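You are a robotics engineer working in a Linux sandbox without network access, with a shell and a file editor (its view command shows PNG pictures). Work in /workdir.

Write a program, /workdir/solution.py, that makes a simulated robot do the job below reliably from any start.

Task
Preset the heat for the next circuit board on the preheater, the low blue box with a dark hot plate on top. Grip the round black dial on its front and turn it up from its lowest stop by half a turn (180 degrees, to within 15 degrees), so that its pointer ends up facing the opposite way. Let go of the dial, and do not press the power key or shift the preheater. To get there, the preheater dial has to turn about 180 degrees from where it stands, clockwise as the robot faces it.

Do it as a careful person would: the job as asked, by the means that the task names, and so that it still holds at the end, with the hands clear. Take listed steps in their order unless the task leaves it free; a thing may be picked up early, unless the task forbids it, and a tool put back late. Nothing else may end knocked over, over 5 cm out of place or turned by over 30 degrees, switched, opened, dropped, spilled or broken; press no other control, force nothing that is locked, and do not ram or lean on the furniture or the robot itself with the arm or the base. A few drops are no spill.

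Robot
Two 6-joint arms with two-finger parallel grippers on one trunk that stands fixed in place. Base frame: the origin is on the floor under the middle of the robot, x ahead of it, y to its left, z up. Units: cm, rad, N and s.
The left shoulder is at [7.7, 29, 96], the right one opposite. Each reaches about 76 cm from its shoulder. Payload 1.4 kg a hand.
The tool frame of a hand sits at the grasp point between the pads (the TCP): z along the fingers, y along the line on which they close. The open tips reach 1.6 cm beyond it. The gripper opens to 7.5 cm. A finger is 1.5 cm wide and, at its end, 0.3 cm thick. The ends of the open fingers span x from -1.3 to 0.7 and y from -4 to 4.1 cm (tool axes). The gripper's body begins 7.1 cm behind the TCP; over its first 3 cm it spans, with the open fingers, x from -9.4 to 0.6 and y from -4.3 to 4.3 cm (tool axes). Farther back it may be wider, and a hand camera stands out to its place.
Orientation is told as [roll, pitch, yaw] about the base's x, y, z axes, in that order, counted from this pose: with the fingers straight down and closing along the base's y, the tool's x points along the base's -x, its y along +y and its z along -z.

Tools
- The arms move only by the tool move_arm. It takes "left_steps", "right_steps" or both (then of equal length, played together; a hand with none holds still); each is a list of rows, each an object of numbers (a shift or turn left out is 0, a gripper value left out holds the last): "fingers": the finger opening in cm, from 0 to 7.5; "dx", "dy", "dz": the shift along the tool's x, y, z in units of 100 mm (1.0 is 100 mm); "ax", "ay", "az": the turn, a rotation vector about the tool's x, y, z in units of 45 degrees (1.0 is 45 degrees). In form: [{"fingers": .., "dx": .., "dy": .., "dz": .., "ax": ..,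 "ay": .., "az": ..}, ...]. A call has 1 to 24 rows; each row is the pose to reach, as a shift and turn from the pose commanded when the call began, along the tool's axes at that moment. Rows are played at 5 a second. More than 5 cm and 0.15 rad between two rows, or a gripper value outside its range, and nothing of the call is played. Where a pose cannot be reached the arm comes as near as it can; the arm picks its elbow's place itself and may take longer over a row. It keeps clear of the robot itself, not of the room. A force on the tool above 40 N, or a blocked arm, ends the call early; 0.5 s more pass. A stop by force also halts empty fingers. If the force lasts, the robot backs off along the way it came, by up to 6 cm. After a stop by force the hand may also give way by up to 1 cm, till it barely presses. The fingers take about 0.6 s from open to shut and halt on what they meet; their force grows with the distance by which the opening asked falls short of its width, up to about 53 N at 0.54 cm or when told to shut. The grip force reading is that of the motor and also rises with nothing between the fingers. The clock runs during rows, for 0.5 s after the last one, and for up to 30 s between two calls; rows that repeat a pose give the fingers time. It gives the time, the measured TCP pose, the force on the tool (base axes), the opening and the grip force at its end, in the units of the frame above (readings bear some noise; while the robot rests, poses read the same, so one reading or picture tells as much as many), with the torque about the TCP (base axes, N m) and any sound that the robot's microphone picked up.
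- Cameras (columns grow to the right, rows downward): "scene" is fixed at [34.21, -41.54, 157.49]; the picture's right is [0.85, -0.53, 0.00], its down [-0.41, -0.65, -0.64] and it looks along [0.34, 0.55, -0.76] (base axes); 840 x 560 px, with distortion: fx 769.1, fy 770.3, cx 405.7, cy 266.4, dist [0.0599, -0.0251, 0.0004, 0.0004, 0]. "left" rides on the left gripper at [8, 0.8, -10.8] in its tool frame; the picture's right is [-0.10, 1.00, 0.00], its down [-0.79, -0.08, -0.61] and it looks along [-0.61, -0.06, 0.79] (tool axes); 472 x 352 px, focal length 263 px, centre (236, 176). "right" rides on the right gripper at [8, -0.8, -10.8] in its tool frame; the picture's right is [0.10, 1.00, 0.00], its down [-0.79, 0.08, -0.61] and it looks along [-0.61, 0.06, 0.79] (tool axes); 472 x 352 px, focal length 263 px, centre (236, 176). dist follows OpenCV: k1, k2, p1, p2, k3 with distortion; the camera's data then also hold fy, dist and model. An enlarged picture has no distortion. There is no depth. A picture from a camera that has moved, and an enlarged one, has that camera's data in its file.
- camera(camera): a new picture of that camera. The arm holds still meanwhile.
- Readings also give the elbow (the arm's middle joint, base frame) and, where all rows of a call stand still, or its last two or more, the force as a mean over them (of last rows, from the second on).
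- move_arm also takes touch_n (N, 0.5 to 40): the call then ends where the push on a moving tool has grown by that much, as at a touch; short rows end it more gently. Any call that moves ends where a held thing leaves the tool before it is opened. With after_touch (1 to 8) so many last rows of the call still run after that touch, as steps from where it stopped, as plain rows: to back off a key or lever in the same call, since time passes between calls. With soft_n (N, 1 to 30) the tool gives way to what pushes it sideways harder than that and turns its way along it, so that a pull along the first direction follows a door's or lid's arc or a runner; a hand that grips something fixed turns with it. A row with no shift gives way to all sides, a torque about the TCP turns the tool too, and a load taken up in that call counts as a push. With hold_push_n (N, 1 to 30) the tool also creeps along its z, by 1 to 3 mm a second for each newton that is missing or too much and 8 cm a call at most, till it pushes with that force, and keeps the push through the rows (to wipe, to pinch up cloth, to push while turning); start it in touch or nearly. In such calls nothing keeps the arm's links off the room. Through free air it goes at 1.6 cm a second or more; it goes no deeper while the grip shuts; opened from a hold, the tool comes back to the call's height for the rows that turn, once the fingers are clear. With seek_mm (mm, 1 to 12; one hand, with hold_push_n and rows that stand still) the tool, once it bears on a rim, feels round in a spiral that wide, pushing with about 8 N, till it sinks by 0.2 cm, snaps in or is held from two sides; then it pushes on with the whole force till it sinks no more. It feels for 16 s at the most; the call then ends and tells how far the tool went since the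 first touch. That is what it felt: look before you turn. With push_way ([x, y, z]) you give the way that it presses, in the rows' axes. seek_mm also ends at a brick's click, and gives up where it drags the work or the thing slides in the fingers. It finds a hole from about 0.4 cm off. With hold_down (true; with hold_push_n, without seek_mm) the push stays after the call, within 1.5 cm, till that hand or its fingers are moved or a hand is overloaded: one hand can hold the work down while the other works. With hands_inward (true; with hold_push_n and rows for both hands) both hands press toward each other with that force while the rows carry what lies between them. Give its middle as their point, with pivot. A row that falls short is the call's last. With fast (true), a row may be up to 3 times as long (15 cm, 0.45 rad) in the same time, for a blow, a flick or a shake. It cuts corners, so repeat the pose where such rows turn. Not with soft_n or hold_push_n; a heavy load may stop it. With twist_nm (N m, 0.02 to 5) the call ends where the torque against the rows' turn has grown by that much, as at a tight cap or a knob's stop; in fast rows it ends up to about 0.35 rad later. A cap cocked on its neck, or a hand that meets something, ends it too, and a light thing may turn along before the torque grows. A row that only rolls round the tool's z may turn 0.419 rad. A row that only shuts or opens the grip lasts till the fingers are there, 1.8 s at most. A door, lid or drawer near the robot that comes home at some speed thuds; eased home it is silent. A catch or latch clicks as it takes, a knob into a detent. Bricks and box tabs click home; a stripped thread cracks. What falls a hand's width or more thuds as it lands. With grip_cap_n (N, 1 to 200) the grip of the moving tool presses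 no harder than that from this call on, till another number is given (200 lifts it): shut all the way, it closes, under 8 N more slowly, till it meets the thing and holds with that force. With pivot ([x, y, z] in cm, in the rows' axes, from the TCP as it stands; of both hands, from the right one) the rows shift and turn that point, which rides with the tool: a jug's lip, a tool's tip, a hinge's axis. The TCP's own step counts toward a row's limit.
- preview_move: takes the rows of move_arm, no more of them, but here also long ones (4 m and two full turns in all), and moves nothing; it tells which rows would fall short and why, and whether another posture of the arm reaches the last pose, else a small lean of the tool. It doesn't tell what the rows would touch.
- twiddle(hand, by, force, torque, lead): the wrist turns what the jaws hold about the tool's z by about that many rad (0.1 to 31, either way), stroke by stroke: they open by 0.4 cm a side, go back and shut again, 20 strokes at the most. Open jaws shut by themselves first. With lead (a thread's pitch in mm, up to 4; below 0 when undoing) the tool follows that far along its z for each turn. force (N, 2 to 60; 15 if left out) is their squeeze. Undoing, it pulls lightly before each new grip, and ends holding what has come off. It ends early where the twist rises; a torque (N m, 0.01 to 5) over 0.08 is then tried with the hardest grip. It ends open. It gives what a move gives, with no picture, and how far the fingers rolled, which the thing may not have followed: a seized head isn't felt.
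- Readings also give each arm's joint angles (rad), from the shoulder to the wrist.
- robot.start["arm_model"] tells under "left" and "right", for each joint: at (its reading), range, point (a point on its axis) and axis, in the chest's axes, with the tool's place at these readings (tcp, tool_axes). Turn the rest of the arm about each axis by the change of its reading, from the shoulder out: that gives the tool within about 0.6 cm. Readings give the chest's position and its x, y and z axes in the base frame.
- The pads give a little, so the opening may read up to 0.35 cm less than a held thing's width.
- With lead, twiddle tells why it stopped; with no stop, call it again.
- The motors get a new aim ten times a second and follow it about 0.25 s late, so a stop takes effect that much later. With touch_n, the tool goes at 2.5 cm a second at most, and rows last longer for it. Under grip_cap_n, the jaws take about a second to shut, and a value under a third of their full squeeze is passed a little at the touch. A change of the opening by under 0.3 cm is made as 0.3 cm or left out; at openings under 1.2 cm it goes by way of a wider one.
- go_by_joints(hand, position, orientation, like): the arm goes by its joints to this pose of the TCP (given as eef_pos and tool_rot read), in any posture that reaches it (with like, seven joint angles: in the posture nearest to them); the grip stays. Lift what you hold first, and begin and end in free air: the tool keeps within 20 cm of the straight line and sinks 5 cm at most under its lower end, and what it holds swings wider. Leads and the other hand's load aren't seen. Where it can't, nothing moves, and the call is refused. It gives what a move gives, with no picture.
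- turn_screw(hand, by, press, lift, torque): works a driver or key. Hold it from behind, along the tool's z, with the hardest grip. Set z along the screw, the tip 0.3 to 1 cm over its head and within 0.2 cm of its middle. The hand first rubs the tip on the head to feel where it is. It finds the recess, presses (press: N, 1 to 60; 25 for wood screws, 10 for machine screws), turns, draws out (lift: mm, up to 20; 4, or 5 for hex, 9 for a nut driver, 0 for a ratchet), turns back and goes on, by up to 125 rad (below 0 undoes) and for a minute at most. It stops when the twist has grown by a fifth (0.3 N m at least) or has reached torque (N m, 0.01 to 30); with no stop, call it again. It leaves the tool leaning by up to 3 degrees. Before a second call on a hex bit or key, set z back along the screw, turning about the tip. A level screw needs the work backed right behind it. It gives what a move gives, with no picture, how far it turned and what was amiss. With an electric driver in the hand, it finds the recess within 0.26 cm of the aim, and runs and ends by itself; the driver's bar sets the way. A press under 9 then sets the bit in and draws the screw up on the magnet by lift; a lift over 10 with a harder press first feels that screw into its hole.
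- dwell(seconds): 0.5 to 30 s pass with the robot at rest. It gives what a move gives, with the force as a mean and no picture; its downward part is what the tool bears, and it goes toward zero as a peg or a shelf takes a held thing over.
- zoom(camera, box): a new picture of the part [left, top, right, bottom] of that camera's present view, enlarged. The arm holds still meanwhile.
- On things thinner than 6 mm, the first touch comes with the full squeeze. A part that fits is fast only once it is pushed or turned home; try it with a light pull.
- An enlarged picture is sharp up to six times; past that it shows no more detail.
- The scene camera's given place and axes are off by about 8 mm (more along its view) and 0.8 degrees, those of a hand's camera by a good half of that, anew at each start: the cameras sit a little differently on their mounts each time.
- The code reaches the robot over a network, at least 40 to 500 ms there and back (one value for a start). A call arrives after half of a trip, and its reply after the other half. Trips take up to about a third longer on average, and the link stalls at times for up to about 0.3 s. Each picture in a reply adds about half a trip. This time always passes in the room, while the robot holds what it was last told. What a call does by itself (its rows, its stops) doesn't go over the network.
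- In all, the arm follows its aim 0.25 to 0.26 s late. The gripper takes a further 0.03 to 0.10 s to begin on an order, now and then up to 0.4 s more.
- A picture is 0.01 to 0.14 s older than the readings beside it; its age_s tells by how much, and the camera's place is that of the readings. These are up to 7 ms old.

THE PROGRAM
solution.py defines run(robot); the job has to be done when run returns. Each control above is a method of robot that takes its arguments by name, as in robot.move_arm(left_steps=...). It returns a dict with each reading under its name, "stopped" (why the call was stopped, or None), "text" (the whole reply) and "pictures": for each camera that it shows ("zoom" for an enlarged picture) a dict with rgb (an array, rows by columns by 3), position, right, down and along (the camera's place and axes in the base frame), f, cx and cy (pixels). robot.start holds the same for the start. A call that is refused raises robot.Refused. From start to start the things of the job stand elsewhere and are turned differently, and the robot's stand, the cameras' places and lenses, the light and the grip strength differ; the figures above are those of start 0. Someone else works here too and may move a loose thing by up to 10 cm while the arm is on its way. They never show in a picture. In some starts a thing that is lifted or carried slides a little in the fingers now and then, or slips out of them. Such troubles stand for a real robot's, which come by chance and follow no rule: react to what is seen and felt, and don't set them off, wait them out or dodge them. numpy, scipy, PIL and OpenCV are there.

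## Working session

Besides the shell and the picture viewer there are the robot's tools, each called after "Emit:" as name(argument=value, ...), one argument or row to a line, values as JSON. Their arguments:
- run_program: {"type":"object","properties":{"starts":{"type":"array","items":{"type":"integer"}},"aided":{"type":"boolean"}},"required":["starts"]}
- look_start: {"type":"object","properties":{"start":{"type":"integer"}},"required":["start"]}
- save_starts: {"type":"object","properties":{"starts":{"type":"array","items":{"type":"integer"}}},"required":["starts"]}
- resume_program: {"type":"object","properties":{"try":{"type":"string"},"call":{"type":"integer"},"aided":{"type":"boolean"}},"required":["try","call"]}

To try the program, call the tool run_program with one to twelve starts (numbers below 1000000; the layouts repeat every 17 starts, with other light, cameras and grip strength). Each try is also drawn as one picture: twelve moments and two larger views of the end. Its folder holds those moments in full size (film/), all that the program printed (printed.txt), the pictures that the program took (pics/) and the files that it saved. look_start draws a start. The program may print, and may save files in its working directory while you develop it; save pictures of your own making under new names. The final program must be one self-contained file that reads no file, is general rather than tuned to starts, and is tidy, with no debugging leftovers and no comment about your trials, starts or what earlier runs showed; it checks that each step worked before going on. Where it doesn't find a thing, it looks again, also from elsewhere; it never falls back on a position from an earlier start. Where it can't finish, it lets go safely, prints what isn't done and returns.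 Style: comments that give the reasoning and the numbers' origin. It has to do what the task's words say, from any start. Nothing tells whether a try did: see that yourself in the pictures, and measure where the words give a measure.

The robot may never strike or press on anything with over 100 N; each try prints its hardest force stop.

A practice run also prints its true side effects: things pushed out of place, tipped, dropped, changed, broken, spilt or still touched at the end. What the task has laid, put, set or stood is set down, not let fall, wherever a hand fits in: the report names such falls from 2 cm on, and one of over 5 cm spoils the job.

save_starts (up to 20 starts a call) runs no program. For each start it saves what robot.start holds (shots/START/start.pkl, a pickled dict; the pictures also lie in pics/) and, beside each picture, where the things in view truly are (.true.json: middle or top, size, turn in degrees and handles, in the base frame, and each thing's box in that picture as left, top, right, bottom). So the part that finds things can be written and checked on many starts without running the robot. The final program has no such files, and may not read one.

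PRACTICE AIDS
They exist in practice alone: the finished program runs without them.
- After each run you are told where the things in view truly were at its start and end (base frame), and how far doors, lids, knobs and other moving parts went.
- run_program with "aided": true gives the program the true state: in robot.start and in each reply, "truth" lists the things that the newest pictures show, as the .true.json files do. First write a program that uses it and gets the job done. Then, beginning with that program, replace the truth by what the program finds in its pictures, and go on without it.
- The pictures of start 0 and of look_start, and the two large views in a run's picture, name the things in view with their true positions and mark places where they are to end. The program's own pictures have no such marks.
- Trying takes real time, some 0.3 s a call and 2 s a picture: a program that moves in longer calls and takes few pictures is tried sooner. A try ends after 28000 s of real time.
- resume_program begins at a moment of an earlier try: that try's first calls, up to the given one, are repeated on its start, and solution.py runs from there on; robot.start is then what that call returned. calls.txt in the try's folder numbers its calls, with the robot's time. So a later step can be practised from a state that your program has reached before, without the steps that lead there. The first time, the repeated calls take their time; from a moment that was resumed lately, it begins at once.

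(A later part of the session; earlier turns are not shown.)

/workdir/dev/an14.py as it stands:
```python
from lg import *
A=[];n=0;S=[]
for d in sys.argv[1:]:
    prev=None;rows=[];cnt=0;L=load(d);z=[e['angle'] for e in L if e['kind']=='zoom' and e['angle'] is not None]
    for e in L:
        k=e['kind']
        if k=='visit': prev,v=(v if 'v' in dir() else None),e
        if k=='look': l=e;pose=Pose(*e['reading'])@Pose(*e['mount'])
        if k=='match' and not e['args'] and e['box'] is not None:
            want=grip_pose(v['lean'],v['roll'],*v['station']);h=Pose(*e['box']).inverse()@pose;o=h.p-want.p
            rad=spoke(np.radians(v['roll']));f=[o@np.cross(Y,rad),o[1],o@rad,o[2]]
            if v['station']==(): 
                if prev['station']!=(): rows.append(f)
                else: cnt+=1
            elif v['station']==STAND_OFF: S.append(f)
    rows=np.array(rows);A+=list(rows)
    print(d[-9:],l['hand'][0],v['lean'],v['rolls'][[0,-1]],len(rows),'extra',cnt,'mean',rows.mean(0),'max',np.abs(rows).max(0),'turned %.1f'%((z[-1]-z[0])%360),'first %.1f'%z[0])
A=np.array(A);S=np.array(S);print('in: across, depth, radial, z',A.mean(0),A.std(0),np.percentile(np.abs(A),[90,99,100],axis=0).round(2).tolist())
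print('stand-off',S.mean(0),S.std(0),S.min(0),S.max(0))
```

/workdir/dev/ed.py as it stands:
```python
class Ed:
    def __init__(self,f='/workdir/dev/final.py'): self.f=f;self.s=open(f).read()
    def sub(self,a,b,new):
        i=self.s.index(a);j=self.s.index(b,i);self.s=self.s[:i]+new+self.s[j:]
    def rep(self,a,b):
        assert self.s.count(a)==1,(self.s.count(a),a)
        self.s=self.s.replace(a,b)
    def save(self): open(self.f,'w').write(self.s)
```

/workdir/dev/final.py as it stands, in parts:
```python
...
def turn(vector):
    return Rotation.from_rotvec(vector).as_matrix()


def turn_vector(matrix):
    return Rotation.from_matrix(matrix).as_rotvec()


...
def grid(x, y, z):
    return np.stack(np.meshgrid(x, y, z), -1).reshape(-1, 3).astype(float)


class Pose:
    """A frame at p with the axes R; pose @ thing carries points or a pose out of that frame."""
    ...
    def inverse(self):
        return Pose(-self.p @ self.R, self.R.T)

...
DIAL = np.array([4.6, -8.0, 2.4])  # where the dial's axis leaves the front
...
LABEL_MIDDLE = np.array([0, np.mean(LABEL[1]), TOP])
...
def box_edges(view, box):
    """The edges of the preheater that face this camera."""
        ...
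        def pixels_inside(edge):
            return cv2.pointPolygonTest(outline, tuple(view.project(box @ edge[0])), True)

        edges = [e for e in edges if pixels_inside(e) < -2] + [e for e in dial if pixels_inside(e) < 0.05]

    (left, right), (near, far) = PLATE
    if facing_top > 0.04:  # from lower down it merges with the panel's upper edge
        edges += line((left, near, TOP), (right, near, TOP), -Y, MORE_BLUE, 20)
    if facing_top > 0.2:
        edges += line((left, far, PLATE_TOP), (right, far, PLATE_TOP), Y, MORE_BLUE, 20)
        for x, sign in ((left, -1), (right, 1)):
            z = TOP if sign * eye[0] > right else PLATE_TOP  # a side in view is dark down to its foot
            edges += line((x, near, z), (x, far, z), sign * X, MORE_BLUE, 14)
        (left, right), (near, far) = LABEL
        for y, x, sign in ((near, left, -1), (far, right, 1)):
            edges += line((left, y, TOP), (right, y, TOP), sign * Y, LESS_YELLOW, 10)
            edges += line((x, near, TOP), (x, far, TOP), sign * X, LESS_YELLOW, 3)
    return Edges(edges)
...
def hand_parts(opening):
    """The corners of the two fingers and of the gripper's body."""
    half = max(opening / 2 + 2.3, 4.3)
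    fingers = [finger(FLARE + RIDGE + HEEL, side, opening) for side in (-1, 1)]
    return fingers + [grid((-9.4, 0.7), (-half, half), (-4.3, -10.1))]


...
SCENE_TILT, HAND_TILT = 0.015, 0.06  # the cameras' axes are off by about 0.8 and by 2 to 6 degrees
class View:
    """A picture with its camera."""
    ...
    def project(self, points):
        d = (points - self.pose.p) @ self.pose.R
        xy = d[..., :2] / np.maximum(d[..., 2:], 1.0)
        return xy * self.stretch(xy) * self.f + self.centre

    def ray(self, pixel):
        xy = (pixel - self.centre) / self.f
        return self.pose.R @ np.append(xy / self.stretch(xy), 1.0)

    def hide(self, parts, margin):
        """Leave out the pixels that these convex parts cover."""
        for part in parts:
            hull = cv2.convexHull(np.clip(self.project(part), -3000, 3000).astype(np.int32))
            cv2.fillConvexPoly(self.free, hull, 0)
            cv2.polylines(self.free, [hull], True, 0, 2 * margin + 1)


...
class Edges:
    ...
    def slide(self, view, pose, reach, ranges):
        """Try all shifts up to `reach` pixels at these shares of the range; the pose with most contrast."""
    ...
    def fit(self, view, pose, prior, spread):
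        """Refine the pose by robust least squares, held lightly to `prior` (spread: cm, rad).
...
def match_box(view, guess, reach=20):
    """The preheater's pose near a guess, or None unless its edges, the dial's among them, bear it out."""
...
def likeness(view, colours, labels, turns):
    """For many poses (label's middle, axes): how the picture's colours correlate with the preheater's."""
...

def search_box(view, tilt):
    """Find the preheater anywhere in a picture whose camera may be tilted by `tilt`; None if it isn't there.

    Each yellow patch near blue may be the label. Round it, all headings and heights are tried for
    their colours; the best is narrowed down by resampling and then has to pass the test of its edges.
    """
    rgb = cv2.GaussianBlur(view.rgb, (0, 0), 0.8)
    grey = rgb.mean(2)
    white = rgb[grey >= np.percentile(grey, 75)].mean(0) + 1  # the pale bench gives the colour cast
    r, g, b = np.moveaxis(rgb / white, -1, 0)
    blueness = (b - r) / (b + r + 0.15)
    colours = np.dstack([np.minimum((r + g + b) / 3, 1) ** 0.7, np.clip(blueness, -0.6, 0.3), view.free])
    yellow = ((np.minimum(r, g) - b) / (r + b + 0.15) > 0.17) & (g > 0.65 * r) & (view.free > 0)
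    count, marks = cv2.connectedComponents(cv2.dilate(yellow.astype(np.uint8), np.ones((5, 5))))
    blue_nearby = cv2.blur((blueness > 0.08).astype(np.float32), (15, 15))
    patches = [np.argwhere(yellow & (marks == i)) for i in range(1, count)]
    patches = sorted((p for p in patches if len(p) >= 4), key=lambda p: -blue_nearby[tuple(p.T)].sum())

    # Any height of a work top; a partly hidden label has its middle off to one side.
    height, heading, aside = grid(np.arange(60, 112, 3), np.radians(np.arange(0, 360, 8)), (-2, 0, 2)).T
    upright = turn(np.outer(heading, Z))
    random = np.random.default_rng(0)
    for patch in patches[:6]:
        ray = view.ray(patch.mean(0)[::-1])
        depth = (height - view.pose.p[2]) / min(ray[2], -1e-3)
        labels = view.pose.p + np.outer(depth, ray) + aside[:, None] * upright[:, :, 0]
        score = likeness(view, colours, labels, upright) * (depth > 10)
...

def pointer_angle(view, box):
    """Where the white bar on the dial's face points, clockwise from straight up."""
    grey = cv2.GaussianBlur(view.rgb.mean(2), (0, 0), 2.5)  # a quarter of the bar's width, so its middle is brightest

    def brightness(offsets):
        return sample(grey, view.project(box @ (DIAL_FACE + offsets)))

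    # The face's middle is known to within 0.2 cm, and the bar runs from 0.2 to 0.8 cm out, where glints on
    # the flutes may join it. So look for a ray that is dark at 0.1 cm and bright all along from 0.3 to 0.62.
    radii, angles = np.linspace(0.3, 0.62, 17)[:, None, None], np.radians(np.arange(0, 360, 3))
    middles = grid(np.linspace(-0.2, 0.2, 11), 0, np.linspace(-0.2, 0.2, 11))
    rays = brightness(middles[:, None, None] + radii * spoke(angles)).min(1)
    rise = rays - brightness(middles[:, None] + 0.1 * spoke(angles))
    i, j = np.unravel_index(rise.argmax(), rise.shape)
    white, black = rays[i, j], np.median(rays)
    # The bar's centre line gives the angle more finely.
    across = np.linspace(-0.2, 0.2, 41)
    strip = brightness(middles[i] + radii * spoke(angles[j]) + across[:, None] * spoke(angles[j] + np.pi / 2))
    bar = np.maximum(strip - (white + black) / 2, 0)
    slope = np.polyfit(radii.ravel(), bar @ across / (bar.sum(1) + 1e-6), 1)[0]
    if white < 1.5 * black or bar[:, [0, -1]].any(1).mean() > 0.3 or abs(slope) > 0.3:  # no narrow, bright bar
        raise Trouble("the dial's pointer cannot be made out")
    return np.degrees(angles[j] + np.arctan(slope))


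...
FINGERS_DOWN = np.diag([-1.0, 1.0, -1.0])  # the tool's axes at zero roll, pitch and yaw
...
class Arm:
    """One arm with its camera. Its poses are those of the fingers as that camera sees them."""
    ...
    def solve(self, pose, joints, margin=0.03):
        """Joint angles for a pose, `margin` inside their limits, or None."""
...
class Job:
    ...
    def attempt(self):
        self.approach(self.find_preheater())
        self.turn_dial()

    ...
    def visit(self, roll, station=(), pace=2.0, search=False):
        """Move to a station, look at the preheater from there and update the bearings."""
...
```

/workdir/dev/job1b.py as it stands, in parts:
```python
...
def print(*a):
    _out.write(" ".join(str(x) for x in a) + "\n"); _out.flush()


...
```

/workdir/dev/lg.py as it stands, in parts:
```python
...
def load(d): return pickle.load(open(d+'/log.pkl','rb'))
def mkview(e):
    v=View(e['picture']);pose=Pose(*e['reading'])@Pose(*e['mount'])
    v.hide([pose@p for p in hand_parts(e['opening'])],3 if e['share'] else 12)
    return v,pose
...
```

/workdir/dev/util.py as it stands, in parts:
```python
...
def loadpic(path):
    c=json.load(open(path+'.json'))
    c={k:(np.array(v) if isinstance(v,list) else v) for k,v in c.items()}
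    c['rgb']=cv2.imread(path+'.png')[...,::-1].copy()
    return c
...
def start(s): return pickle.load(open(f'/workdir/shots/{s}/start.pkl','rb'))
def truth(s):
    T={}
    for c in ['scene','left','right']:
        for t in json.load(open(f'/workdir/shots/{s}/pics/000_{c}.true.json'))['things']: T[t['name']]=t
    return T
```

```bash
cd /workdir/dev; cat > an15.py <<'E'
from lg import *
class R0: pass
np.set_printoptions(precision=0,suppress=True,linewidth=220)
for d in sys.argv[1:]:
    L=load(d);r=R0();r.start=L[0]['start'];arms={h:Arm(r,h) for h in('left','right')};print(d);v=None;lastj=None;n=0
    for e in L:
        k=e['kind']
        if k=='visit': v=e;j0=lastj
        if k=='send': lastj=e['joints']
        if k=='look' and v is not None:
            a=arms[e['hand']];a.mount=Pose(*e['mount']);want=a.solve(Pose(*v['goal']),e['joints'])
            n+=1
            if n<22: print(f"{v['roll']:4.0f} {str(v['station']):10} move",1000*(want-j0),'err',1000*(e['joints']-want),'aim-j',1000*(e['aim']-e['joints']))
            v=None
E
python an15.py ../runs/017_start1048 ../runs/017_start1022; python lg.py ../runs/017_start1028 | head -6 | cut -c1-150
```

```text
../runs/017_start1048
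  35 (10, 11)   move [  116.   634.  -236.  -761.  -729. -1305.] err [-4.  5. -3.  4.  7. -2.] aim-j [-0. 10. -7.  5. -7. -5.]
  35 (8, 6)     move [  24.  210.  -74. -111.  -16.   81.] err [-1.  3.  1. -1. -9.  3.] aim-j [  5.  12. -11.  -8.   3.   4.]
  35 (5, 2.5)   move [  69.   52.   52. -146.   51.   58.] err [-1.  5.  2. -6. -9.  8.] aim-j [ 5. 10.  8. -3.  7. -1.]
  38 (2.4, 0.6) move [  52.   30.   50. -142.   51.   24.] err [ 3.  7. -0. -1.  5.  9.] aim-j [ 1.  8. 10. -8.  1. -2.]
  60 (2.4, 0.6) move [  23.  -42.  350. -634.   83. -101.] err [ 4.  2. -2.  0.  8.  3.] aim-j [ 0. 13. 12. -9. -2. -8.]
  15 (2.4, 0.6) move [ -57.  304. -988. 1369. -192.  115.] err [-1.  1. -2.  3.  3.  4.] aim-j [-3. 14. -7.  6. -7.  3.]
  15 ()         move [ 42.  22. -38. -19.  29.  54.] err [ -0.  10. -18.   5.  -4.   2.] aim-j [  4.   5.   8. -11.   7.   5.]
  15 ()         move [ 12. -31.  62. -49.  21.  25.] err [-0.  4.  4. -8.  0.  3.] aim-j [  4. -18.   6.  -1.   6.   4.]
  60 (2.4, 0.6) move [-55. -48.  32.  41. -60. -36.] err [ 1.  3.  1. -8.  6. -1.] aim-j [ -5. -18.   9.  11.  -7.  -6.]
  15 (2.4, 0.6) move [ -41.  258. -951. 1359. -141.  163.] err [-1. -0.  5. -4.  3.  6.] aim-j [ -3.  15. -12.  11.  -7.   1.]
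  15 ()         move [ 40.  39. -53. -16.  14.  43.] err [  0.   7. -13.   0.  -3.   6.] aim-j [ 4.  8.  4. -9.  7.  1.]
  15 ()         move [  6. -28.  61. -46.   2.  13.] err [ 1.  8. -2.  1.  1.  3.] aim-j [  3. -18.  12. -10.   5.   4.]
  60 (2.4, 0.6) move [-58. -44.  32.  20. -59. -34.] err [-2. -4.  3. -3. -0. -1.] aim-j [ -2. -11.   7.  11.  -5.  -6.]
  15 (2.4, 0.6) move [ -34.  261. -939. 1340. -139.  165.] err [ -1.   3. -14.  15.  -1.   3.] aim-j [-3. 12.  4. -7. -5.  4.]
  15 ()         move [ 38.  23.  -5. -62.  13.  56.] err [ -1.   3. -20.   9.  -6.  -0.] aim-j [  5.  12.  10. -11.   7.   7.]
  15 ()         move [  8. -12.  45. -33.   9.  10.] err [ 3.  2. -1. -5.  7.  4.] aim-j [  1. -18.  11.  -4.  -1.   2.]
  60 (2.4, 0.6) move [-56. -43.  38.  19. -48. -31.] err [-1. -1. -8.  2.  4. -2.] aim-j [ -3. -14.  12.   7.  -7.  -5.]
  15 (2.4, 0.6) move [ -38.  257. -916. 1313. -151.  172.] err [-1. -0. -4.  6.  4.  0.] aim-j [-3. 15. -6.  3. -7.  7.]
  15 ()         move [ 40.  41. -44. -30.  11.  49.] err [ 1. -6.  4. -8. -2.  0.] aim-j [  3.  18. -12.  -1.   7.   7.]
  15 ()         move [  5.  -6.  24. -21.   4.  13.] err [  2.  -7.  20. -17.   0.   1.] aim-j [ 2. -8. -9.  8.  6.  6.]
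  59 (2.4, 0.6) move [-56. -45.  33.  23. -42. -29.] err [-2.  4.  2. -4. -0. -6.] aim-j [ -2. -18.   8.  11.  -6.  -1.]
../runs/017_start1022
  50 (10, 11)   move [  715.   956.  -580. -1074.   587.  1418.] err [-1.  5. -4. -1. -1. -6.] aim-j [ 5. 12. -9. -6.  7.  8.]
  50 (8, 6)     move [ -49.  144.   12. -155.  -20.   49.] err [-0.  5. -5.  5.  1.  5.] aim-j [ -3.  11.  -8. -11.  -7.   2.]
  50 (5, 2.5)   move [-57.  96. -45. -65. -53. -28.] err [-0.  3. -1.  2.  6. -1.] aim-j [ -3.  10.  -4. -11.  -7.  -6.]
  52 (2.4, 0.6) move [-44.  71. -33. -71. -49.   2.] err [-2.  4. -4. -4. -7.  3.] aim-j [-2. 11. -6. -5.  1.  4.]
  60 (2.4, 0.6) move [  -5.  -14.  117. -188.  -19.   61.] err [ 2.  9.  2. -2. -2.  2.] aim-j [ -5. -18.   7.  -7.  -4.   5.]
  45 (2.4, 0.6) move [  15.   46. -294.  427.   59. -115.] err [-1. -6.  6. -1. -2. -5.] aim-j [  5.  18. -12.  10.   7.  -2.]
  45 ()         move [ -30.   83. -133.   46.  -23.  -12.] err [ 2. -1. -9. -1.  1. -4.] aim-j [-5. 16. -1. 10. -7. -3.]
  45 ()         move [-8.  6. -2.  8. -9.  4.] err [ -1.   3. -19.  10.  -5.   3.] aim-j [-3. 12.  8. -1. -1.  4.]
  60 (2.4, 0.6) move [ 42. -63.  89. -11.  44.  14.] err [-3.  4. -3.  1. -7.  5.] aim-j [  5. -18.  12. -10.   7.   2.]
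  45 (2.4, 0.6) move [  23.   63. -310.  436.   74. -115.] err [ 3.  0.  1. -4.  8. -2.] aim-j [  1.  15. -11.  11.  -2.  -5.]
  45 ()         move [ -36.   70. -119.   45.  -41.  -18.] err [-2. -4. -0.  3. -8. -1.] aim-j [ -2.  18. -10.   6.   2.  -6.]
  45 ()         move [ -4.  11. -12.   4.   7.   3.] err [ 2. -6.  3.  1.  5.  7.] aim-j [ -5.  18. -12.   8.   1.  -0.]
  60 (2.4, 0.6) move [ 39. -59.  87. -19.  28.  15.] err [ 1.  3. -1. -5.  8.  1.] aim-j [  3. -18.  11.  -4.  -2.   6.]
  45 (2.4, 0.6) move [  12.   67. -317.  444.   53. -110.] err [ 2. -3. 11. -9.  7.  2.] aim-j [  2.  18. -12.  11.  -1.  -8.]
  45 ()         move [ -35.   70. -119.   39.  -38.  -28.] err [-0. -5. -1.  8.  3.  1.] aim-j [-4. 18. -9.  1. -7. -8.]
  60 (2.4, 0.6) move [ 41. -61.  92. -32.  35.  22.] err [ 1.  3. -3. -1.  7.  1.] aim-j [  3. -18.  12.  -8.  -1.   6.]
  45 (2.4, 0.6) move [  15.   67. -305.  420.   64. -115.] err [ 1.  1.  4. -3.  4. -1.] aim-j [  3.  14. -12.  11.   2.  -6.]
  45 ()         move [ -36.   68. -115.   36.  -41.  -24.] err [ 1. -2. -5.  6.  4. -2.] aim-j [-5. 16. -4.  2. -7. -5.]
  59 (2.4, 0.6) move [ 39. -60.  97. -38.  39.  12.] err [ 3.  5. -6.  7. -2.  5.] aim-j [  1. -18.  12. -11.   7.   2.]
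  45 (2.4, 0.6) move [  11.   66. -301.  408.   64. -111.] err [  1.  -4.  11. -10.   2.   0.] aim-j [  3.  18. -12.  11.   4.  -7.]
  45 ()         move [ -34.   71. -117.   34.  -31.  -28.] err [ 13.  -3. -12.  23. -20.   1.] aim-j [ -5.  18.   3. -11.   7.  -8.]
../runs/017_start1028
l lean 41 roll  20.0 (10, 11)    NONE (np.float64(0.2786259541984733), np.int64(5), np.int64(38))
l lean 41 roll  20.0 (10, 11)    NONE (np.float64(0.2786259541984733), np.int64(6), np.int64(38))
l lean 41 roll  20.0 (8, 6)      off [ 0.09 -0.04 -0.21] rot [ 0.4 -0.1  0.8] track [ 0.03  0.08 -0.17] share 0.88 dial 32/38 j [-0.13  0.37  1.73  0.
l lean 41 roll  20.0 (5, 2.5)    off [ 0.06 -0.11 -0.4 ] rot [ 0.3 -0.3 -0.1] track [ 0.04 -0.09 -0.31] share 0.99 dial 38/40 j [-0.06  0.44  1.79  0.
   fingers 3.2 3.23
```

```bash
cd /workdir/dev; python - <<'E'
from ed import Ed
e=Ed()
e.sub("def match_box","def likeness",'''def match_box(view, guess, reach=20):
    """The preheater's pose near a guess, or None unless its edges bear it out."""
    # The long edges make up about half of all and fit at any sideways shift, so more than these have to fit.
    best, best_share = None, 0.65
    for ranges in ((0.98, 1, 1.02), (0.9, 0.93, 0.96), (1.04, 1.07, 1.1)):
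        rough = box_edges(view, guess).slide(view, guess, reach, ranges)
        edges = box_edges(view, rough)
        box, good, seen = edges.fit(view, rough, guess, (2, 0.04))
        crosswise = np.abs(edges.tangents[:, 0]) < 0.8
        share = good.sum() / max(seen.sum(), 100)
        if share > best_share and (good & crosswise).sum() >= 0.4 * (seen & crosswise).sum():
            best, best_share = box, share
        if best_share > 0.85:
            break
    return best


''')
e.save()
E
cat > an16.py <<'E'
from lg import *
L=load('../runs/017_start1028');ims=[]
for e in L:
    k=e['kind']
    if k=='visit': v=e
    if k=='look': l=e;print('look')
    if k=='match' and 'l' in dir() and 'v' in dir():
        view,pose=mkview(l);g=Pose(*e['guess']);print(e['args'],e['box'] is not None, g@DIAL, None if e['box'] is None else Pose(*e['box'])@DIAL)
        ed=box_edges(view,g);im=cv2.resize(np.clip(view.rgb[...,::-1],0,255).astype(np.uint8),None,fx=1.5,fy=1.5,interpolation=cv2.INTER_CUBIC)
        for p in view.project(g@ed.points): cv2.circle(im,tuple(((p+.5)*1.5).astype(int).tolist()),1,(0,255,0),-1)
        ims.append(im)
        if len(ims)==4: break
cv2.imwrite('/tmp/sheet.png',np.vstack([np.hstack(ims[:2]),np.hstack(ims[2:])]))
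E
python an16.py; python t_final1.py 2>&1 | head -20
```

```text
look
look
() False [56.91 18.3  88.89] None
(6,) False [66.23 19.27 85.31] None
(6,) False [115.23 -43.82  81.48] None
look
() False [56.91 18.3  88.89] None
4 none
12 none
21 none
26 [ 1.78  2.32  2.01  0.14 -1.69  0.56]
100 [ 3.16  0.04 -1.5   0.55 -0.06 -0.24]
101 none
102 [ 3.42  1.34 -1.63  2.76  0.21  1.44]
108 [-3.35  0.03  1.13 -0.4  -0.15 -0.94]
57 0.22632270110280892
../runs/012_start12 none
../runs/012_start6 none
[-0.07  0.16 -0.14  0.36 -0.14  0.15] [1.26 0.83 0.97 0.77 0.93 0.79] [3.42 2.32 2.71 2.76 2.56 2.11]
1 [240.    65.28] err 0.3
4 [239.87  59.69] err 0.1
5 [239.55  58.27] err 0.3
7 [239.53  58.81] err 0.4
9 [239.92  62.16] err -0.2
10 [239.98  61.46] err -0.3
14 [239.75  59.83] err 0.3
15 [239.83  61.73] err 0.5
```

View /tmp/sheet.png

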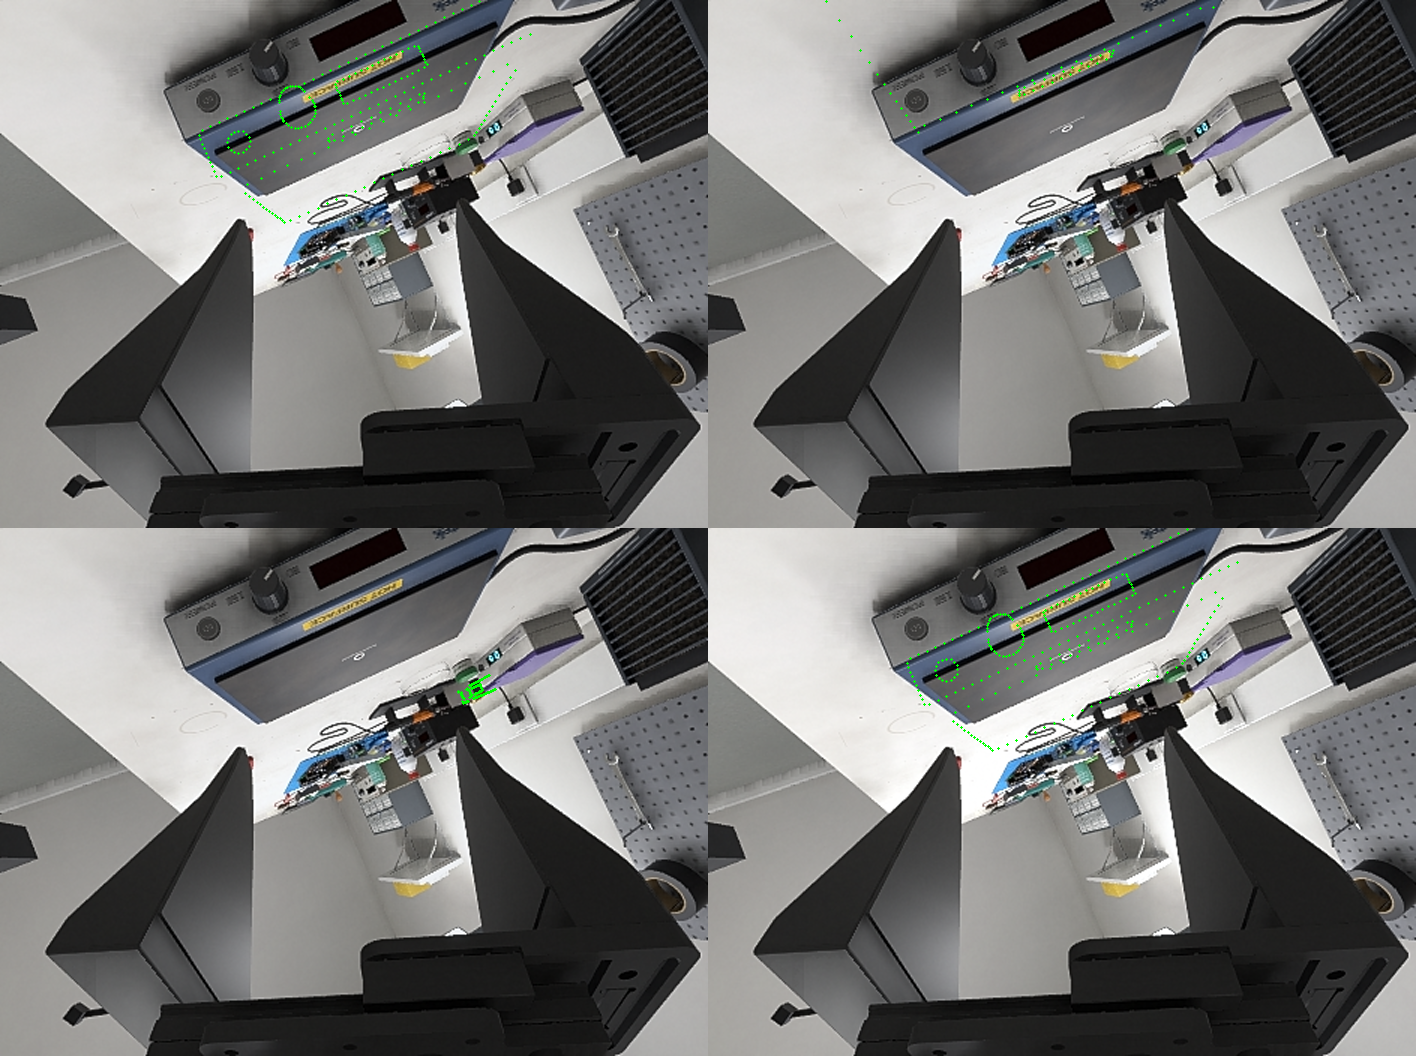

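```bash
cd /workdir/dev; cat > t_search.py <<'E'
import importlib,sys,glob,time,os
import numpy as np
from util import start,truth,loadpic
F=importlib.import_module(sys.argv[1] if len(sys.argv)>1 else 'final')
globals().update({k:getattr(F,k) for k in dir(F) if not k.startswith('__')})
np.set_printoptions(precision=2,suppress=True,linewidth=220)
def T_of(s):
    b=truth(s%17)['board preheater'];return Pose(np.array(b['centre'])-2.5*Z,turn(np.radians(b['yaw'])*Z))
st=start(0)
def reading_of(pic,h):
    from scipy.spatial.transform import Rotation
    T=Pose(st[h+'_eef_pos'],Rotation.from_euler('xyz',st[h+'_tool_rot']).as_matrix()@FINGERS_DOWN)
    return View(pic).pose@(View(st['pictures'][h]).pose.inverse()@T)
res={};t=time.process_time();n=0
for d in sorted(glob.glob('../runs/01[0-9]_*')+glob.glob('../runs/02*')):
    s=int(d.split('start')[1]);T=T_of(s)
    fs=[f for f in sorted(glob.glob(d+'/pics/*.png')) if 'zoom' not in f and '/000_' not in f]
    hs=[f for f in fs if 'scene' not in f][:5]
    for f in hs+[f for f in fs if 'scene' in f][:1]:
        pic=loadpic(f[:-4]);v=View(pic);h=f[:-4].split('_')[-1]
        if h=='scene': kind='scene'
        else:
            P=reading_of(pic,h);q=T.inverse()@P.p-DIAL
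            kind='high' if q[2]>15 else 'first' if q[2]>9.3 else 'second' if q[2]>5.3 else 'third' if q[1]<-5.7 else None
            if kind is None: continue
            v.hide([P@p for p in hand_parts(7.5)],12)
            u=v.project(T@LABEL_MIDDLE)
            if not(10<u[0]<462 and 10<u[1]<342 and v.free[int(u[1]),int(u[0])]): kind+=' (label out of view)'
        b=search_box(v,SCENE_TILT if h=='scene' else HAND_TILT);n+=1
        r='none' if b is None else 'ok' if np.linalg.norm(b@DIAL-T@DIAL)<5.5 and np.linalg.norm(turn_vector(b.R@T.R.T))<0.2 else 'WRONG'
        res.setdefault(kind,{}).setdefault(r,[]).append(f[8:].replace('/pics','').replace('_start',':')[:-4])
for k,v in res.items(): print(k,{r:(len(x) if r=='ok' or len(x)>10 else x) for r,x in v.items()})
print((time.process_time()-t)/n)
E
time python t_search.py
```

```text
Traceback (most recent call last):
  File "/workdir/dev/t_search.py", line 29, in <module>
    b=search_box(v,SCENE_TILT if h=='scene' else HAND_TILT);n+=1
  File "/workdir/dev/final.py", line 386, in search_box
    box = match_box(view, Pose(labels[best[0]] - turns[best[0]] @ LABEL_MIDDLE, turns[best[0]]), 6)
  File "/workdir/dev/final.py", line 319, in match_box
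    rough = box_edges(view, guess).slide(view, guess, reach, ranges)
            ~~~~~~~~~^^^^^^^^^^^^^
  File "/workdir/dev/final.py", line 147, in box_edges
    return Edges(edges)
  File "/workdir/dev/final.py", line 245, in __init__
    self.points, self.tangents, self.outward, self.change = (np.array(column) for column in zip(*edges))
    ^^^^^^^^^^^^^^^^^^^^^^^^^^^^^^^^^^^^^^^^^^^^^^^^^^^^^
ValueError: not enough values to unpack (expected 4, got 0)

real	0m35.332s
user	0m32.828s
sys	0m2.492s
```

```bash
cd /workdir/dev; python - <<'E'
from ed import Ed
e=Ed()
e.rep("    if facing_top > 0.2:\n","    if facing_top > 0.2 or not edges:\n")
e.save()
import shutil;shutil.copy('final.py','final_v2.py')
e.sub("    # Any height of a work top;","def pointer_angle",'''    # Ranges 6 % apart; a partly hidden label has its middle off to one side.
    depth, heading, aside = grid(np.geomspace(12, 160, 45), np.radians(np.arange(0, 360, 8)), (-2, 0, 2)).T
    for patch in patches[:6]:
        labels = view.pose.p + np.outer(depth, view.ray(patch.mean(0)[::-1]))
        on_bench = (labels[:, 2] > 60) & (labels[:, 2] < 112)  # at any height that a work top may have
        turns = turn(np.outer(heading, Z))[on_bench]
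        labels = labels[on_bench] + aside[on_bench, None] * turns[:, :, 0]
        score = likeness(view, colours, labels, turns) if on_bench.any() else np.zeros(1)
        for _ in range(2):
            i = score.argmax()
            if score[i] < 0.25:  # the right pose reaches 0.4 to 0.8
                break
            box = match_box(view, narrow_down(view, colours, labels[i], turns[i], tilt), 9)
            if box is not None:
                return box
            score[turns[:, :, 0] @ turns[i, :, 0] > 0.7] = 0  # next, a heading at least 45 degrees off
    return None


''')
e.rep("def search_box(view, tilt):",'''def narrow_down(view, colours, label, R, tilt):
    """The pose of greatest likeness near a rough one, by drawing ever closer round the best draws."""
    random = np.random.default_rng(0)
    # Shift, share of the range and turn, each spread over about half a step of the coarse search.
    mean, spread = np.zeros(7), np.diag(np.square([0.4, 0.4, 0.4, 0.04, tilt, tilt, 0.07]))
    for _ in range(12):
        d = random.multivariate_normal(mean, spread, 200)
        labels, turns = label + d[:, :3] + np.outer(d[:, 3], label - view.pose.p), turn(d[:, 4:]) @ R
        cost = 0.005 * (d[:, 4:6] ** 2).sum(1) / tilt ** 2 - likeness(view, colours, labels, turns)
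        best = np.argsort(cost)[:25]
        mean, spread = d[best].mean(0), 0.4 * spread + np.cov(d[best].T)
    return Pose(labels[best[0]] - turns[best[0]] @ LABEL_MIDDLE, turns[best[0]])


def search_box(view, tilt):''')
e.rep('''Round it, all headings and heights are tried for
    their colours; the best is narrowed down by resampling and then has to pass the test of its edges.''','''Round it, all headings and ranges are tried for
    their colours; the best is narrowed down and then has to pass the test of its edges.''')
e.save()
E
(python t_search.py final_v2 > /tmp/a.txt 2>&1 &  python t_search.py final > /tmp/b.txt 2>&1; wait); cat /tmp/a.txt; echo; cat /tmp/b.txt
```

```text
high {'none': 13, 'ok': 10}
first {'ok': 37, 'none': ['011:11/011_left', '011:8/010_left', '012:4/010_left', '012:5/010_left', '015:1011/008_left', '015:1014/009_left', '016:1014/009_left', '017:1014/010_left', '017:1028/010_left', '017:1048/011_left']}
second {'ok': 15, 'none': 30}
third (label out of view) {'none': 30}
scene {'ok': 46, 'none': ['012:12/006_scene', '012:6/007_scene', '014:12/001_scene', '014:4/001_scene']}
third {'none': 17}
high (label out of view) {'none': 27}
second (label out of view) {'none': ['011:3/012_right', '014:6/013_left', '017:1023/015_right', '017:1040/016_right'], 'ok': 1}
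0.13810084159426228

high {'none': 13, 'ok': 10}
first {'ok': 46, 'none': ['012:5/010_left']}
second {'ok': 17, 'none': 28}
third (label out of view) {'none': 30}
scene {'ok': 46, 'none': ['012:12/006_scene', '012:6/007_scene', '014:12/001_scene', '014:4/001_scene']}
third {'none': 17}
high (label out of view) {'none': 24, 'ok': 3}
second (label out of view) {'none': ['011:3/012_right', '014:6/013_left', '017:1023/015_right', '017:1040/016_right'], 'ok': 1}
0.2029933860819672
```

```bash
cd /workdir/dev; python - <<'E'
from ed import Ed
e=Ed()
e.rep('''STAND_OFF = (2.4, 0.6)  # the fingers are a good centimetre clear of the dial's face
''','''STAND_OFF = (2.4, 0.6)  # the fingers are a good centimetre clear of the dial's face
THRESHOLD = (1.5, 0.4)  # they are about to pass it, and the joints' play is taken up the way they go on
''')
e.rep('''        for allowed in (0.45, 0.55, 0.7):''','''        self.visit(start, THRESHOLD, pace=0.5)
        for allowed in (0.45, 0.55, 0.7):''')
e.rep("    for _ in range(4):\n        try:\n            job.attempt()","    for _ in range(6):\n        try:\n            job.attempt()")
e.save()
E
python t_final1.py 2>&1 | head -12 | grep -c none; cat final.py logwrap.py > ../solution.py
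```

```text
6
```

Emit:
run_program(
  starts=[1022,1039,1048,1014,1028,1056,1073,1065],
)

```text
start 1022: the program ran to its end; ended at 228 s after 168 calls; force stops 0; side effects: none; picture: runs/018_start1022/film.png
truly, at the start (base frame, cm): preheater dial middle [72.9, -4.9, 87.4], turned to 0.0 degrees (shut 0.0, open 240.0); board preheater middle [82.8, -6.4, 87.5], turned -126.0 degrees
truly, at the end (base frame, cm): preheater dial middle [72.9, -4.8, 87.4], turned to 180.6 degrees (shut 0.0, open 240.0); board preheater middle [82.8, -6.4, 87.5], turned -126.0 degrees; preheater power key middle [71.0, -8.9, 87.6], slid to -0.0 (shut 0.0, open 0.2); preheater cord middle [102.5, 4.1, 87.9]
truly, parts that move: preheater dial turns from 0 (shut) to 240 (open) degrees: 0 at the start, 0 to 180.6 on the way, 180.6 at the end; preheater power key slides from 0 (shut) to 2 (open) mm: -0 at the start, -0 to -0 on the way, -0 at the end
Done: the dial is turned up by 181 degrees and the hands are clear.

start 1039: the program ran to its end; ended at 248 s after 166 calls; force stops 0; side effects: none; picture: runs/018_start1039/film.png
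truly, at the start (base frame, cm): preheater dial middle [72.9, -4.9, 87.4], turned to 0.0 degrees (shut 0.0, open 240.0); board preheater middle [82.8, -6.4, 87.5], turned -126.0 degrees; preheater power key middle [71.0, -9.0, 87.6], slid to -0.0 (shut 0.0, open 0.2)
truly, at the end (base frame, cm): preheater dial middle [72.9, -4.8, 87.4], turned to 184.0 degrees (shut 0.0, open 240.0); board preheater middle [82.8, -6.4, 87.5], turned -126.0 degrees; preheater power key middle [71.0, -8.9, 87.6], slid to -0.0 (shut 0.0, open 0.2); preheater cord middle [102.5, 4.1, 87.9]
truly, parts that move: preheater dial turns from 0 (shut) to 240 (open) degrees: 0 at the start, 0 to 184 on the way, 184 at the end; preheater power key slides from 0 (shut) to 2 (open) mm: -0 at the start, -0 to -0 on the way, -0 at the end
Done: the dial is turned up by 183 degrees and the hands are clear.

start 1048: the program ran to its end; ended at 146 s after 87 calls; force stops 0; side effects: none; picture: runs/018_start1048/film.png
truly, at the start (base frame, cm): preheater dial middle [61.8, 12.3, 87.4], turned to 0.0 degrees (shut 0.0, open 240.0); board preheater middle [67.5, 4.1, 87.5], turned -173.0 degrees; pliers middle [53.2, -35.1, 85.8], turned -90.0 degrees; iron cord middle [77.6, -35.4, 85.6]
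truly, at the end (base frame, cm): preheater dial middle [61.8, 12.3, 87.4], turned to 179.2 degrees (shut 0.0, open 240.0); board preheater middle [67.5, 4.1, 87.5], turned -173.0 degrees; pliers middle [53.2, -35.1, 85.8], turned -90.0 degrees; preheater cord middle [81.1, 11.4, 87.7]; preheater plug middle [89.0, 24.7, 90.1], turned -90.0 degrees; fume extractor cord middle [99.6, 19.9, 87.4]
truly, parts that move: preheater dial turns from 0 (shut) to 240 (open) degrees: 0 at the start, 0 to 179.2 on the way, 179.2 at the end; preheater power key slides from 0 (shut) to 2 (open) mm: -0 at the start, -0 to -0 on the way, -0 at the end
Done: the dial is turned up by 179 degrees and the hands are clear.

start 1014: the program ran to its end; ended at 120 s after 80 calls; force stops 0; side effects: none; picture: runs/018_start1014/film.png
truly, at the start (base frame, cm): preheater dial middle [61.8, 12.2, 87.4], turned to 0.0 degrees (shut 0.0, open 240.0); board preheater middle [67.5, 4.0, 87.5], turned -173.0 degrees; pliers middle [53.2, -35.1, 85.8], turned -90.0 degrees
truly, at the end (base frame, cm): preheater dial middle [61.8, 12.3, 87.4], turned to 179.5 degrees (shut 0.0, open 240.0); board preheater middle [67.5, 4.1, 87.5], turned -172.0 degrees; preheater cord middle [81.1, 11.4, 87.7]; pliers middle [53.2, -35.1, 85.8], turned -90.0 degrees; preheater plug middle [89.0, 24.7, 90.1], turned -90.0 degrees; fume extractor cord middle [99.7, 19.9, 87.4]; fume extractor plug middle [102.0, 24.7, 90.1], turned -90.0 degrees
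truly, parts that move: preheater dial turns from 0 (shut) to 240 (open) degrees: 0 at the start, 0 to 179.5 on the way, 179.5 at the end; preheater power key slides from 0 (shut) to 2 (open) mm: -0 at the start, -0 to -0 on the way, -0 at the end
Done: the dial is turned up by 180 degrees and the hands are clear.

start 1028: the program ran to its end; ended at 117 s after 70 calls; force stops 0; side effects: none; picture: runs/018_start1028/film.png
truly, at the start (base frame, cm): preheater dial middle [55.7, 19.8, 87.4], turned to 0.0 degrees (shut 0.0, open 240.0); board preheater middle [63.1, 13.0, 87.5], turned -160.0 degrees; pliers middle [53.2, -35.1, 85.8], turned -90.0 degrees; preheater power key middle [51.9, 17.5, 87.6], slid to -0.0 (shut 0.0, open 0.2); iron cord middle [77.6, -35.4, 85.6]; flux brush middle [79.8, -45.2, 85.4], turned 2.0 degrees; lacquer brush middle [79.8, -47.2, 85.4], turned 2.0 degrees
truly, at the end (base frame, cm): preheater dial middle [55.7, 19.8, 87.4], turned to 177.6 degrees (shut 0.0, open 240.0); board preheater middle [63.1, 13.0, 87.5], turned -160.0 degrees; preheater power key middle [51.9, 17.5, 87.6], slid to -0.0 (shut 0.0, open 0.2); pliers middle [53.2, -35.1, 85.8], turned -90.0 degrees; preheater cord middle [79.4, 14.5, 87.6]; preheater plug middle [89.0, 24.7, 90.1], turned -90.0 degrees
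truly, parts that move: preheater dial turns from 0 (shut) to 240 (open) degrees: 0 at the start, 0 to 177.7 on the way, 177.6 at the end; preheater power key slides from 0 (shut) to 2 (open) mm: -0 at the start, -0 to -0 on the way, -0 at the end
Done: the dial is turned up by 178 degrees and the hands are clear.

start 1056: the program ran to its end; ended at 304 s after 186 calls; force stops 0; side effects: none; picture: runs/018_start1056/film.png
truly, at the start (base frame, cm): preheater dial middle [72.9, -4.9, 87.4], turned to 0.0 degrees (shut 0.0, open 240.0); board preheater middle [82.8, -6.4, 87.5], turned -126.0 degrees; preheater power key middle [71.0, -9.0, 87.6], slid to -0.0 (shut 0.0, open 0.2)
truly, at the end (base frame, cm): preheater dial middle [72.9, -4.8, 87.4], turned to 180.5 degrees (shut 0.0, open 240.0); board preheater middle [82.8, -6.4, 87.5], turned -126.0 degrees; preheater power key middle [71.0, -8.9, 87.6], slid to -0.0 (shut 0.0, open 0.2); preheater cord middle [102.5, 4.1, 87.9]
truly, parts that move: preheater dial turns from 0 (shut) to 240 (open) degrees: 0 at the start, 0 to 180.5 on the way, 180.5 at the end; preheater power key slides from 0 (shut) to 2 (open) mm: -0 at the start, -0 to -0 on the way, -0 at the end
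Done: the dial is turned up by 180 degrees and the hands are clear.

start 1073: the program ran to its end; ended at 207 s after 172 calls; force stops 0; side effects: none; picture: runs/018_start1073/film.png
truly, at the start (base frame, cm): preheater dial middle [72.9, -4.9, 87.4], turned to 0.0 degrees (shut 0.0, open 240.0); board preheater middle [82.8, -6.4, 87.5], turned -126.0 degrees
truly, at the end (base frame, cm): preheater dial middle [72.9, -4.8, 87.4], turned to 181.0 degrees (shut 0.0, open 240.0); board preheater middle [82.8, -6.4, 87.5], turned -126.0 degrees; preheater power key middle [71.0, -8.9, 87.6], slid to -0.0 (shut 0.0, open 0.2); preheater cord middle [102.5, 4.1, 87.9]
truly, parts that move: preheater dial turns from 0 (shut) to 240 (open) degrees: 0 at the start, 0 to 181 on the way, 181 at the end; preheater power key slides from 0 (shut) to 2 (open) mm: -0 at the start, -0 to -0 on the way, -0 at the end
Done: the dial is turned up by 181 degrees and the hands are clear.

start 1065: the program ran to its end; ended at 123 s after 84 calls; force stops 0; side effects: none; picture: runs/018_start1065/film.png
truly, at the start (base frame, cm): preheater dial middle [61.8, 12.3, 87.4], turned to 0.0 degrees (shut 0.0, open 240.0); board preheater middle [67.5, 4.1, 87.5], turned -173.0 degrees; pliers middle [53.2, -35.1, 85.8], turned -90.0 degrees; preheater power key middle [57.6, 10.8, 87.6], slid to -0.0 (shut 0.0, open 0.2); iron cord middle [77.6, -35.4, 85.6]; lacquer brush middle [79.8, -47.2, 85.4], turned 2.0 degrees
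truly, at the end (base frame, cm): preheater dial middle [61.7, 12.3, 87.4], turned to 180.2 degrees (shut 0.0, open 240.0); board preheater middle [67.5, 4.1, 87.5], turned -172.0 degrees; preheater cord middle [81.0, 11.5, 87.7]; pliers middle [53.2, -35.1, 85.8], turned -90.0 degrees; preheater plug middle [89.0, 24.7, 90.1], turned -90.0 degrees
truly, parts that move: preheater dial turns from 0 (shut) to 240 (open) degrees: 0 at the start, 0 to 180.2 on the way, 180.2 at the end; preheater power key slides from 0 (shut) to 2 (open) mm: -0 at the start, -0 to -0 on the way, -0 at the end
Done: the dial is turned up by 180 degrees and the hands are clear.
```

```bash
cd /workdir/dev && python an14.py ../runs/018_* 2>&1 | tail -30; wc -l final.py
```

```text
start1014 l 41 [15. 60.] 5 extra 0 mean [-0.12  0.13  0.12  0.14] max [0.26 0.18 0.23 0.28] turned 179.8 first 240.0
start1022 r 41 [45. 60.] 12 extra 0 mean [-0.04  0.11  0.24  0.2 ] max [0.21 0.21 0.4  0.32] turned 180.6 first 240.2
start1028 l 41 [-5. 45.] 4 extra 0 mean [ 0.    0.13 -0.01 -0.01] max [0.08 0.15 0.2  0.2 ] turned 178.4 first 239.6
start1039 r 41 [45. 60.] 12 extra 0 mean [-0.13  0.13  0.19  0.22] max [0.33 0.28 0.32 0.38] turned 183.1 first 240.6
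start1048 l 41 [15. 60.] 5 extra 3 mean [-0.25  0.13  0.33  0.38] max [0.41 0.2  0.5  0.59] turned 179.1 first 239.9
start1056 r 41 [45. 60.] 13 extra 4 mean [-0.11  0.12  0.23  0.24] max [0.28 0.27 0.42 0.48] turned 180.4 first 240.2
start1065 l 41 [15. 60.] 5 extra 1 mean [-0.2   0.11  0.08  0.13] max [0.58 0.22 0.32 0.4 ] turned 179.7 first 240.1
start1073 r 41 [45. 60.] 12 extra 3 mean [-0.19  0.11  0.21  0.28] max [0.32 0.23 0.38 0.48] turned 181.4 first 239.8
in: across, depth, radial, z [-0.13  0.12  0.2   0.22] [0.15 0.08 0.14 0.16] [[0.3, 0.22, 0.34, 0.4], [0.47, 0.27, 0.45, 0.52], [0.58, 0.28, 0.5, 0.59]]
stand-off [ 0.13  0.16 -0.03 -0.11] [0.16 0.14 0.16 0.19] [-0.45 -0.12 -0.67 -0.71] [0.64 0.44 0.7  0.44]
830 final.py
```

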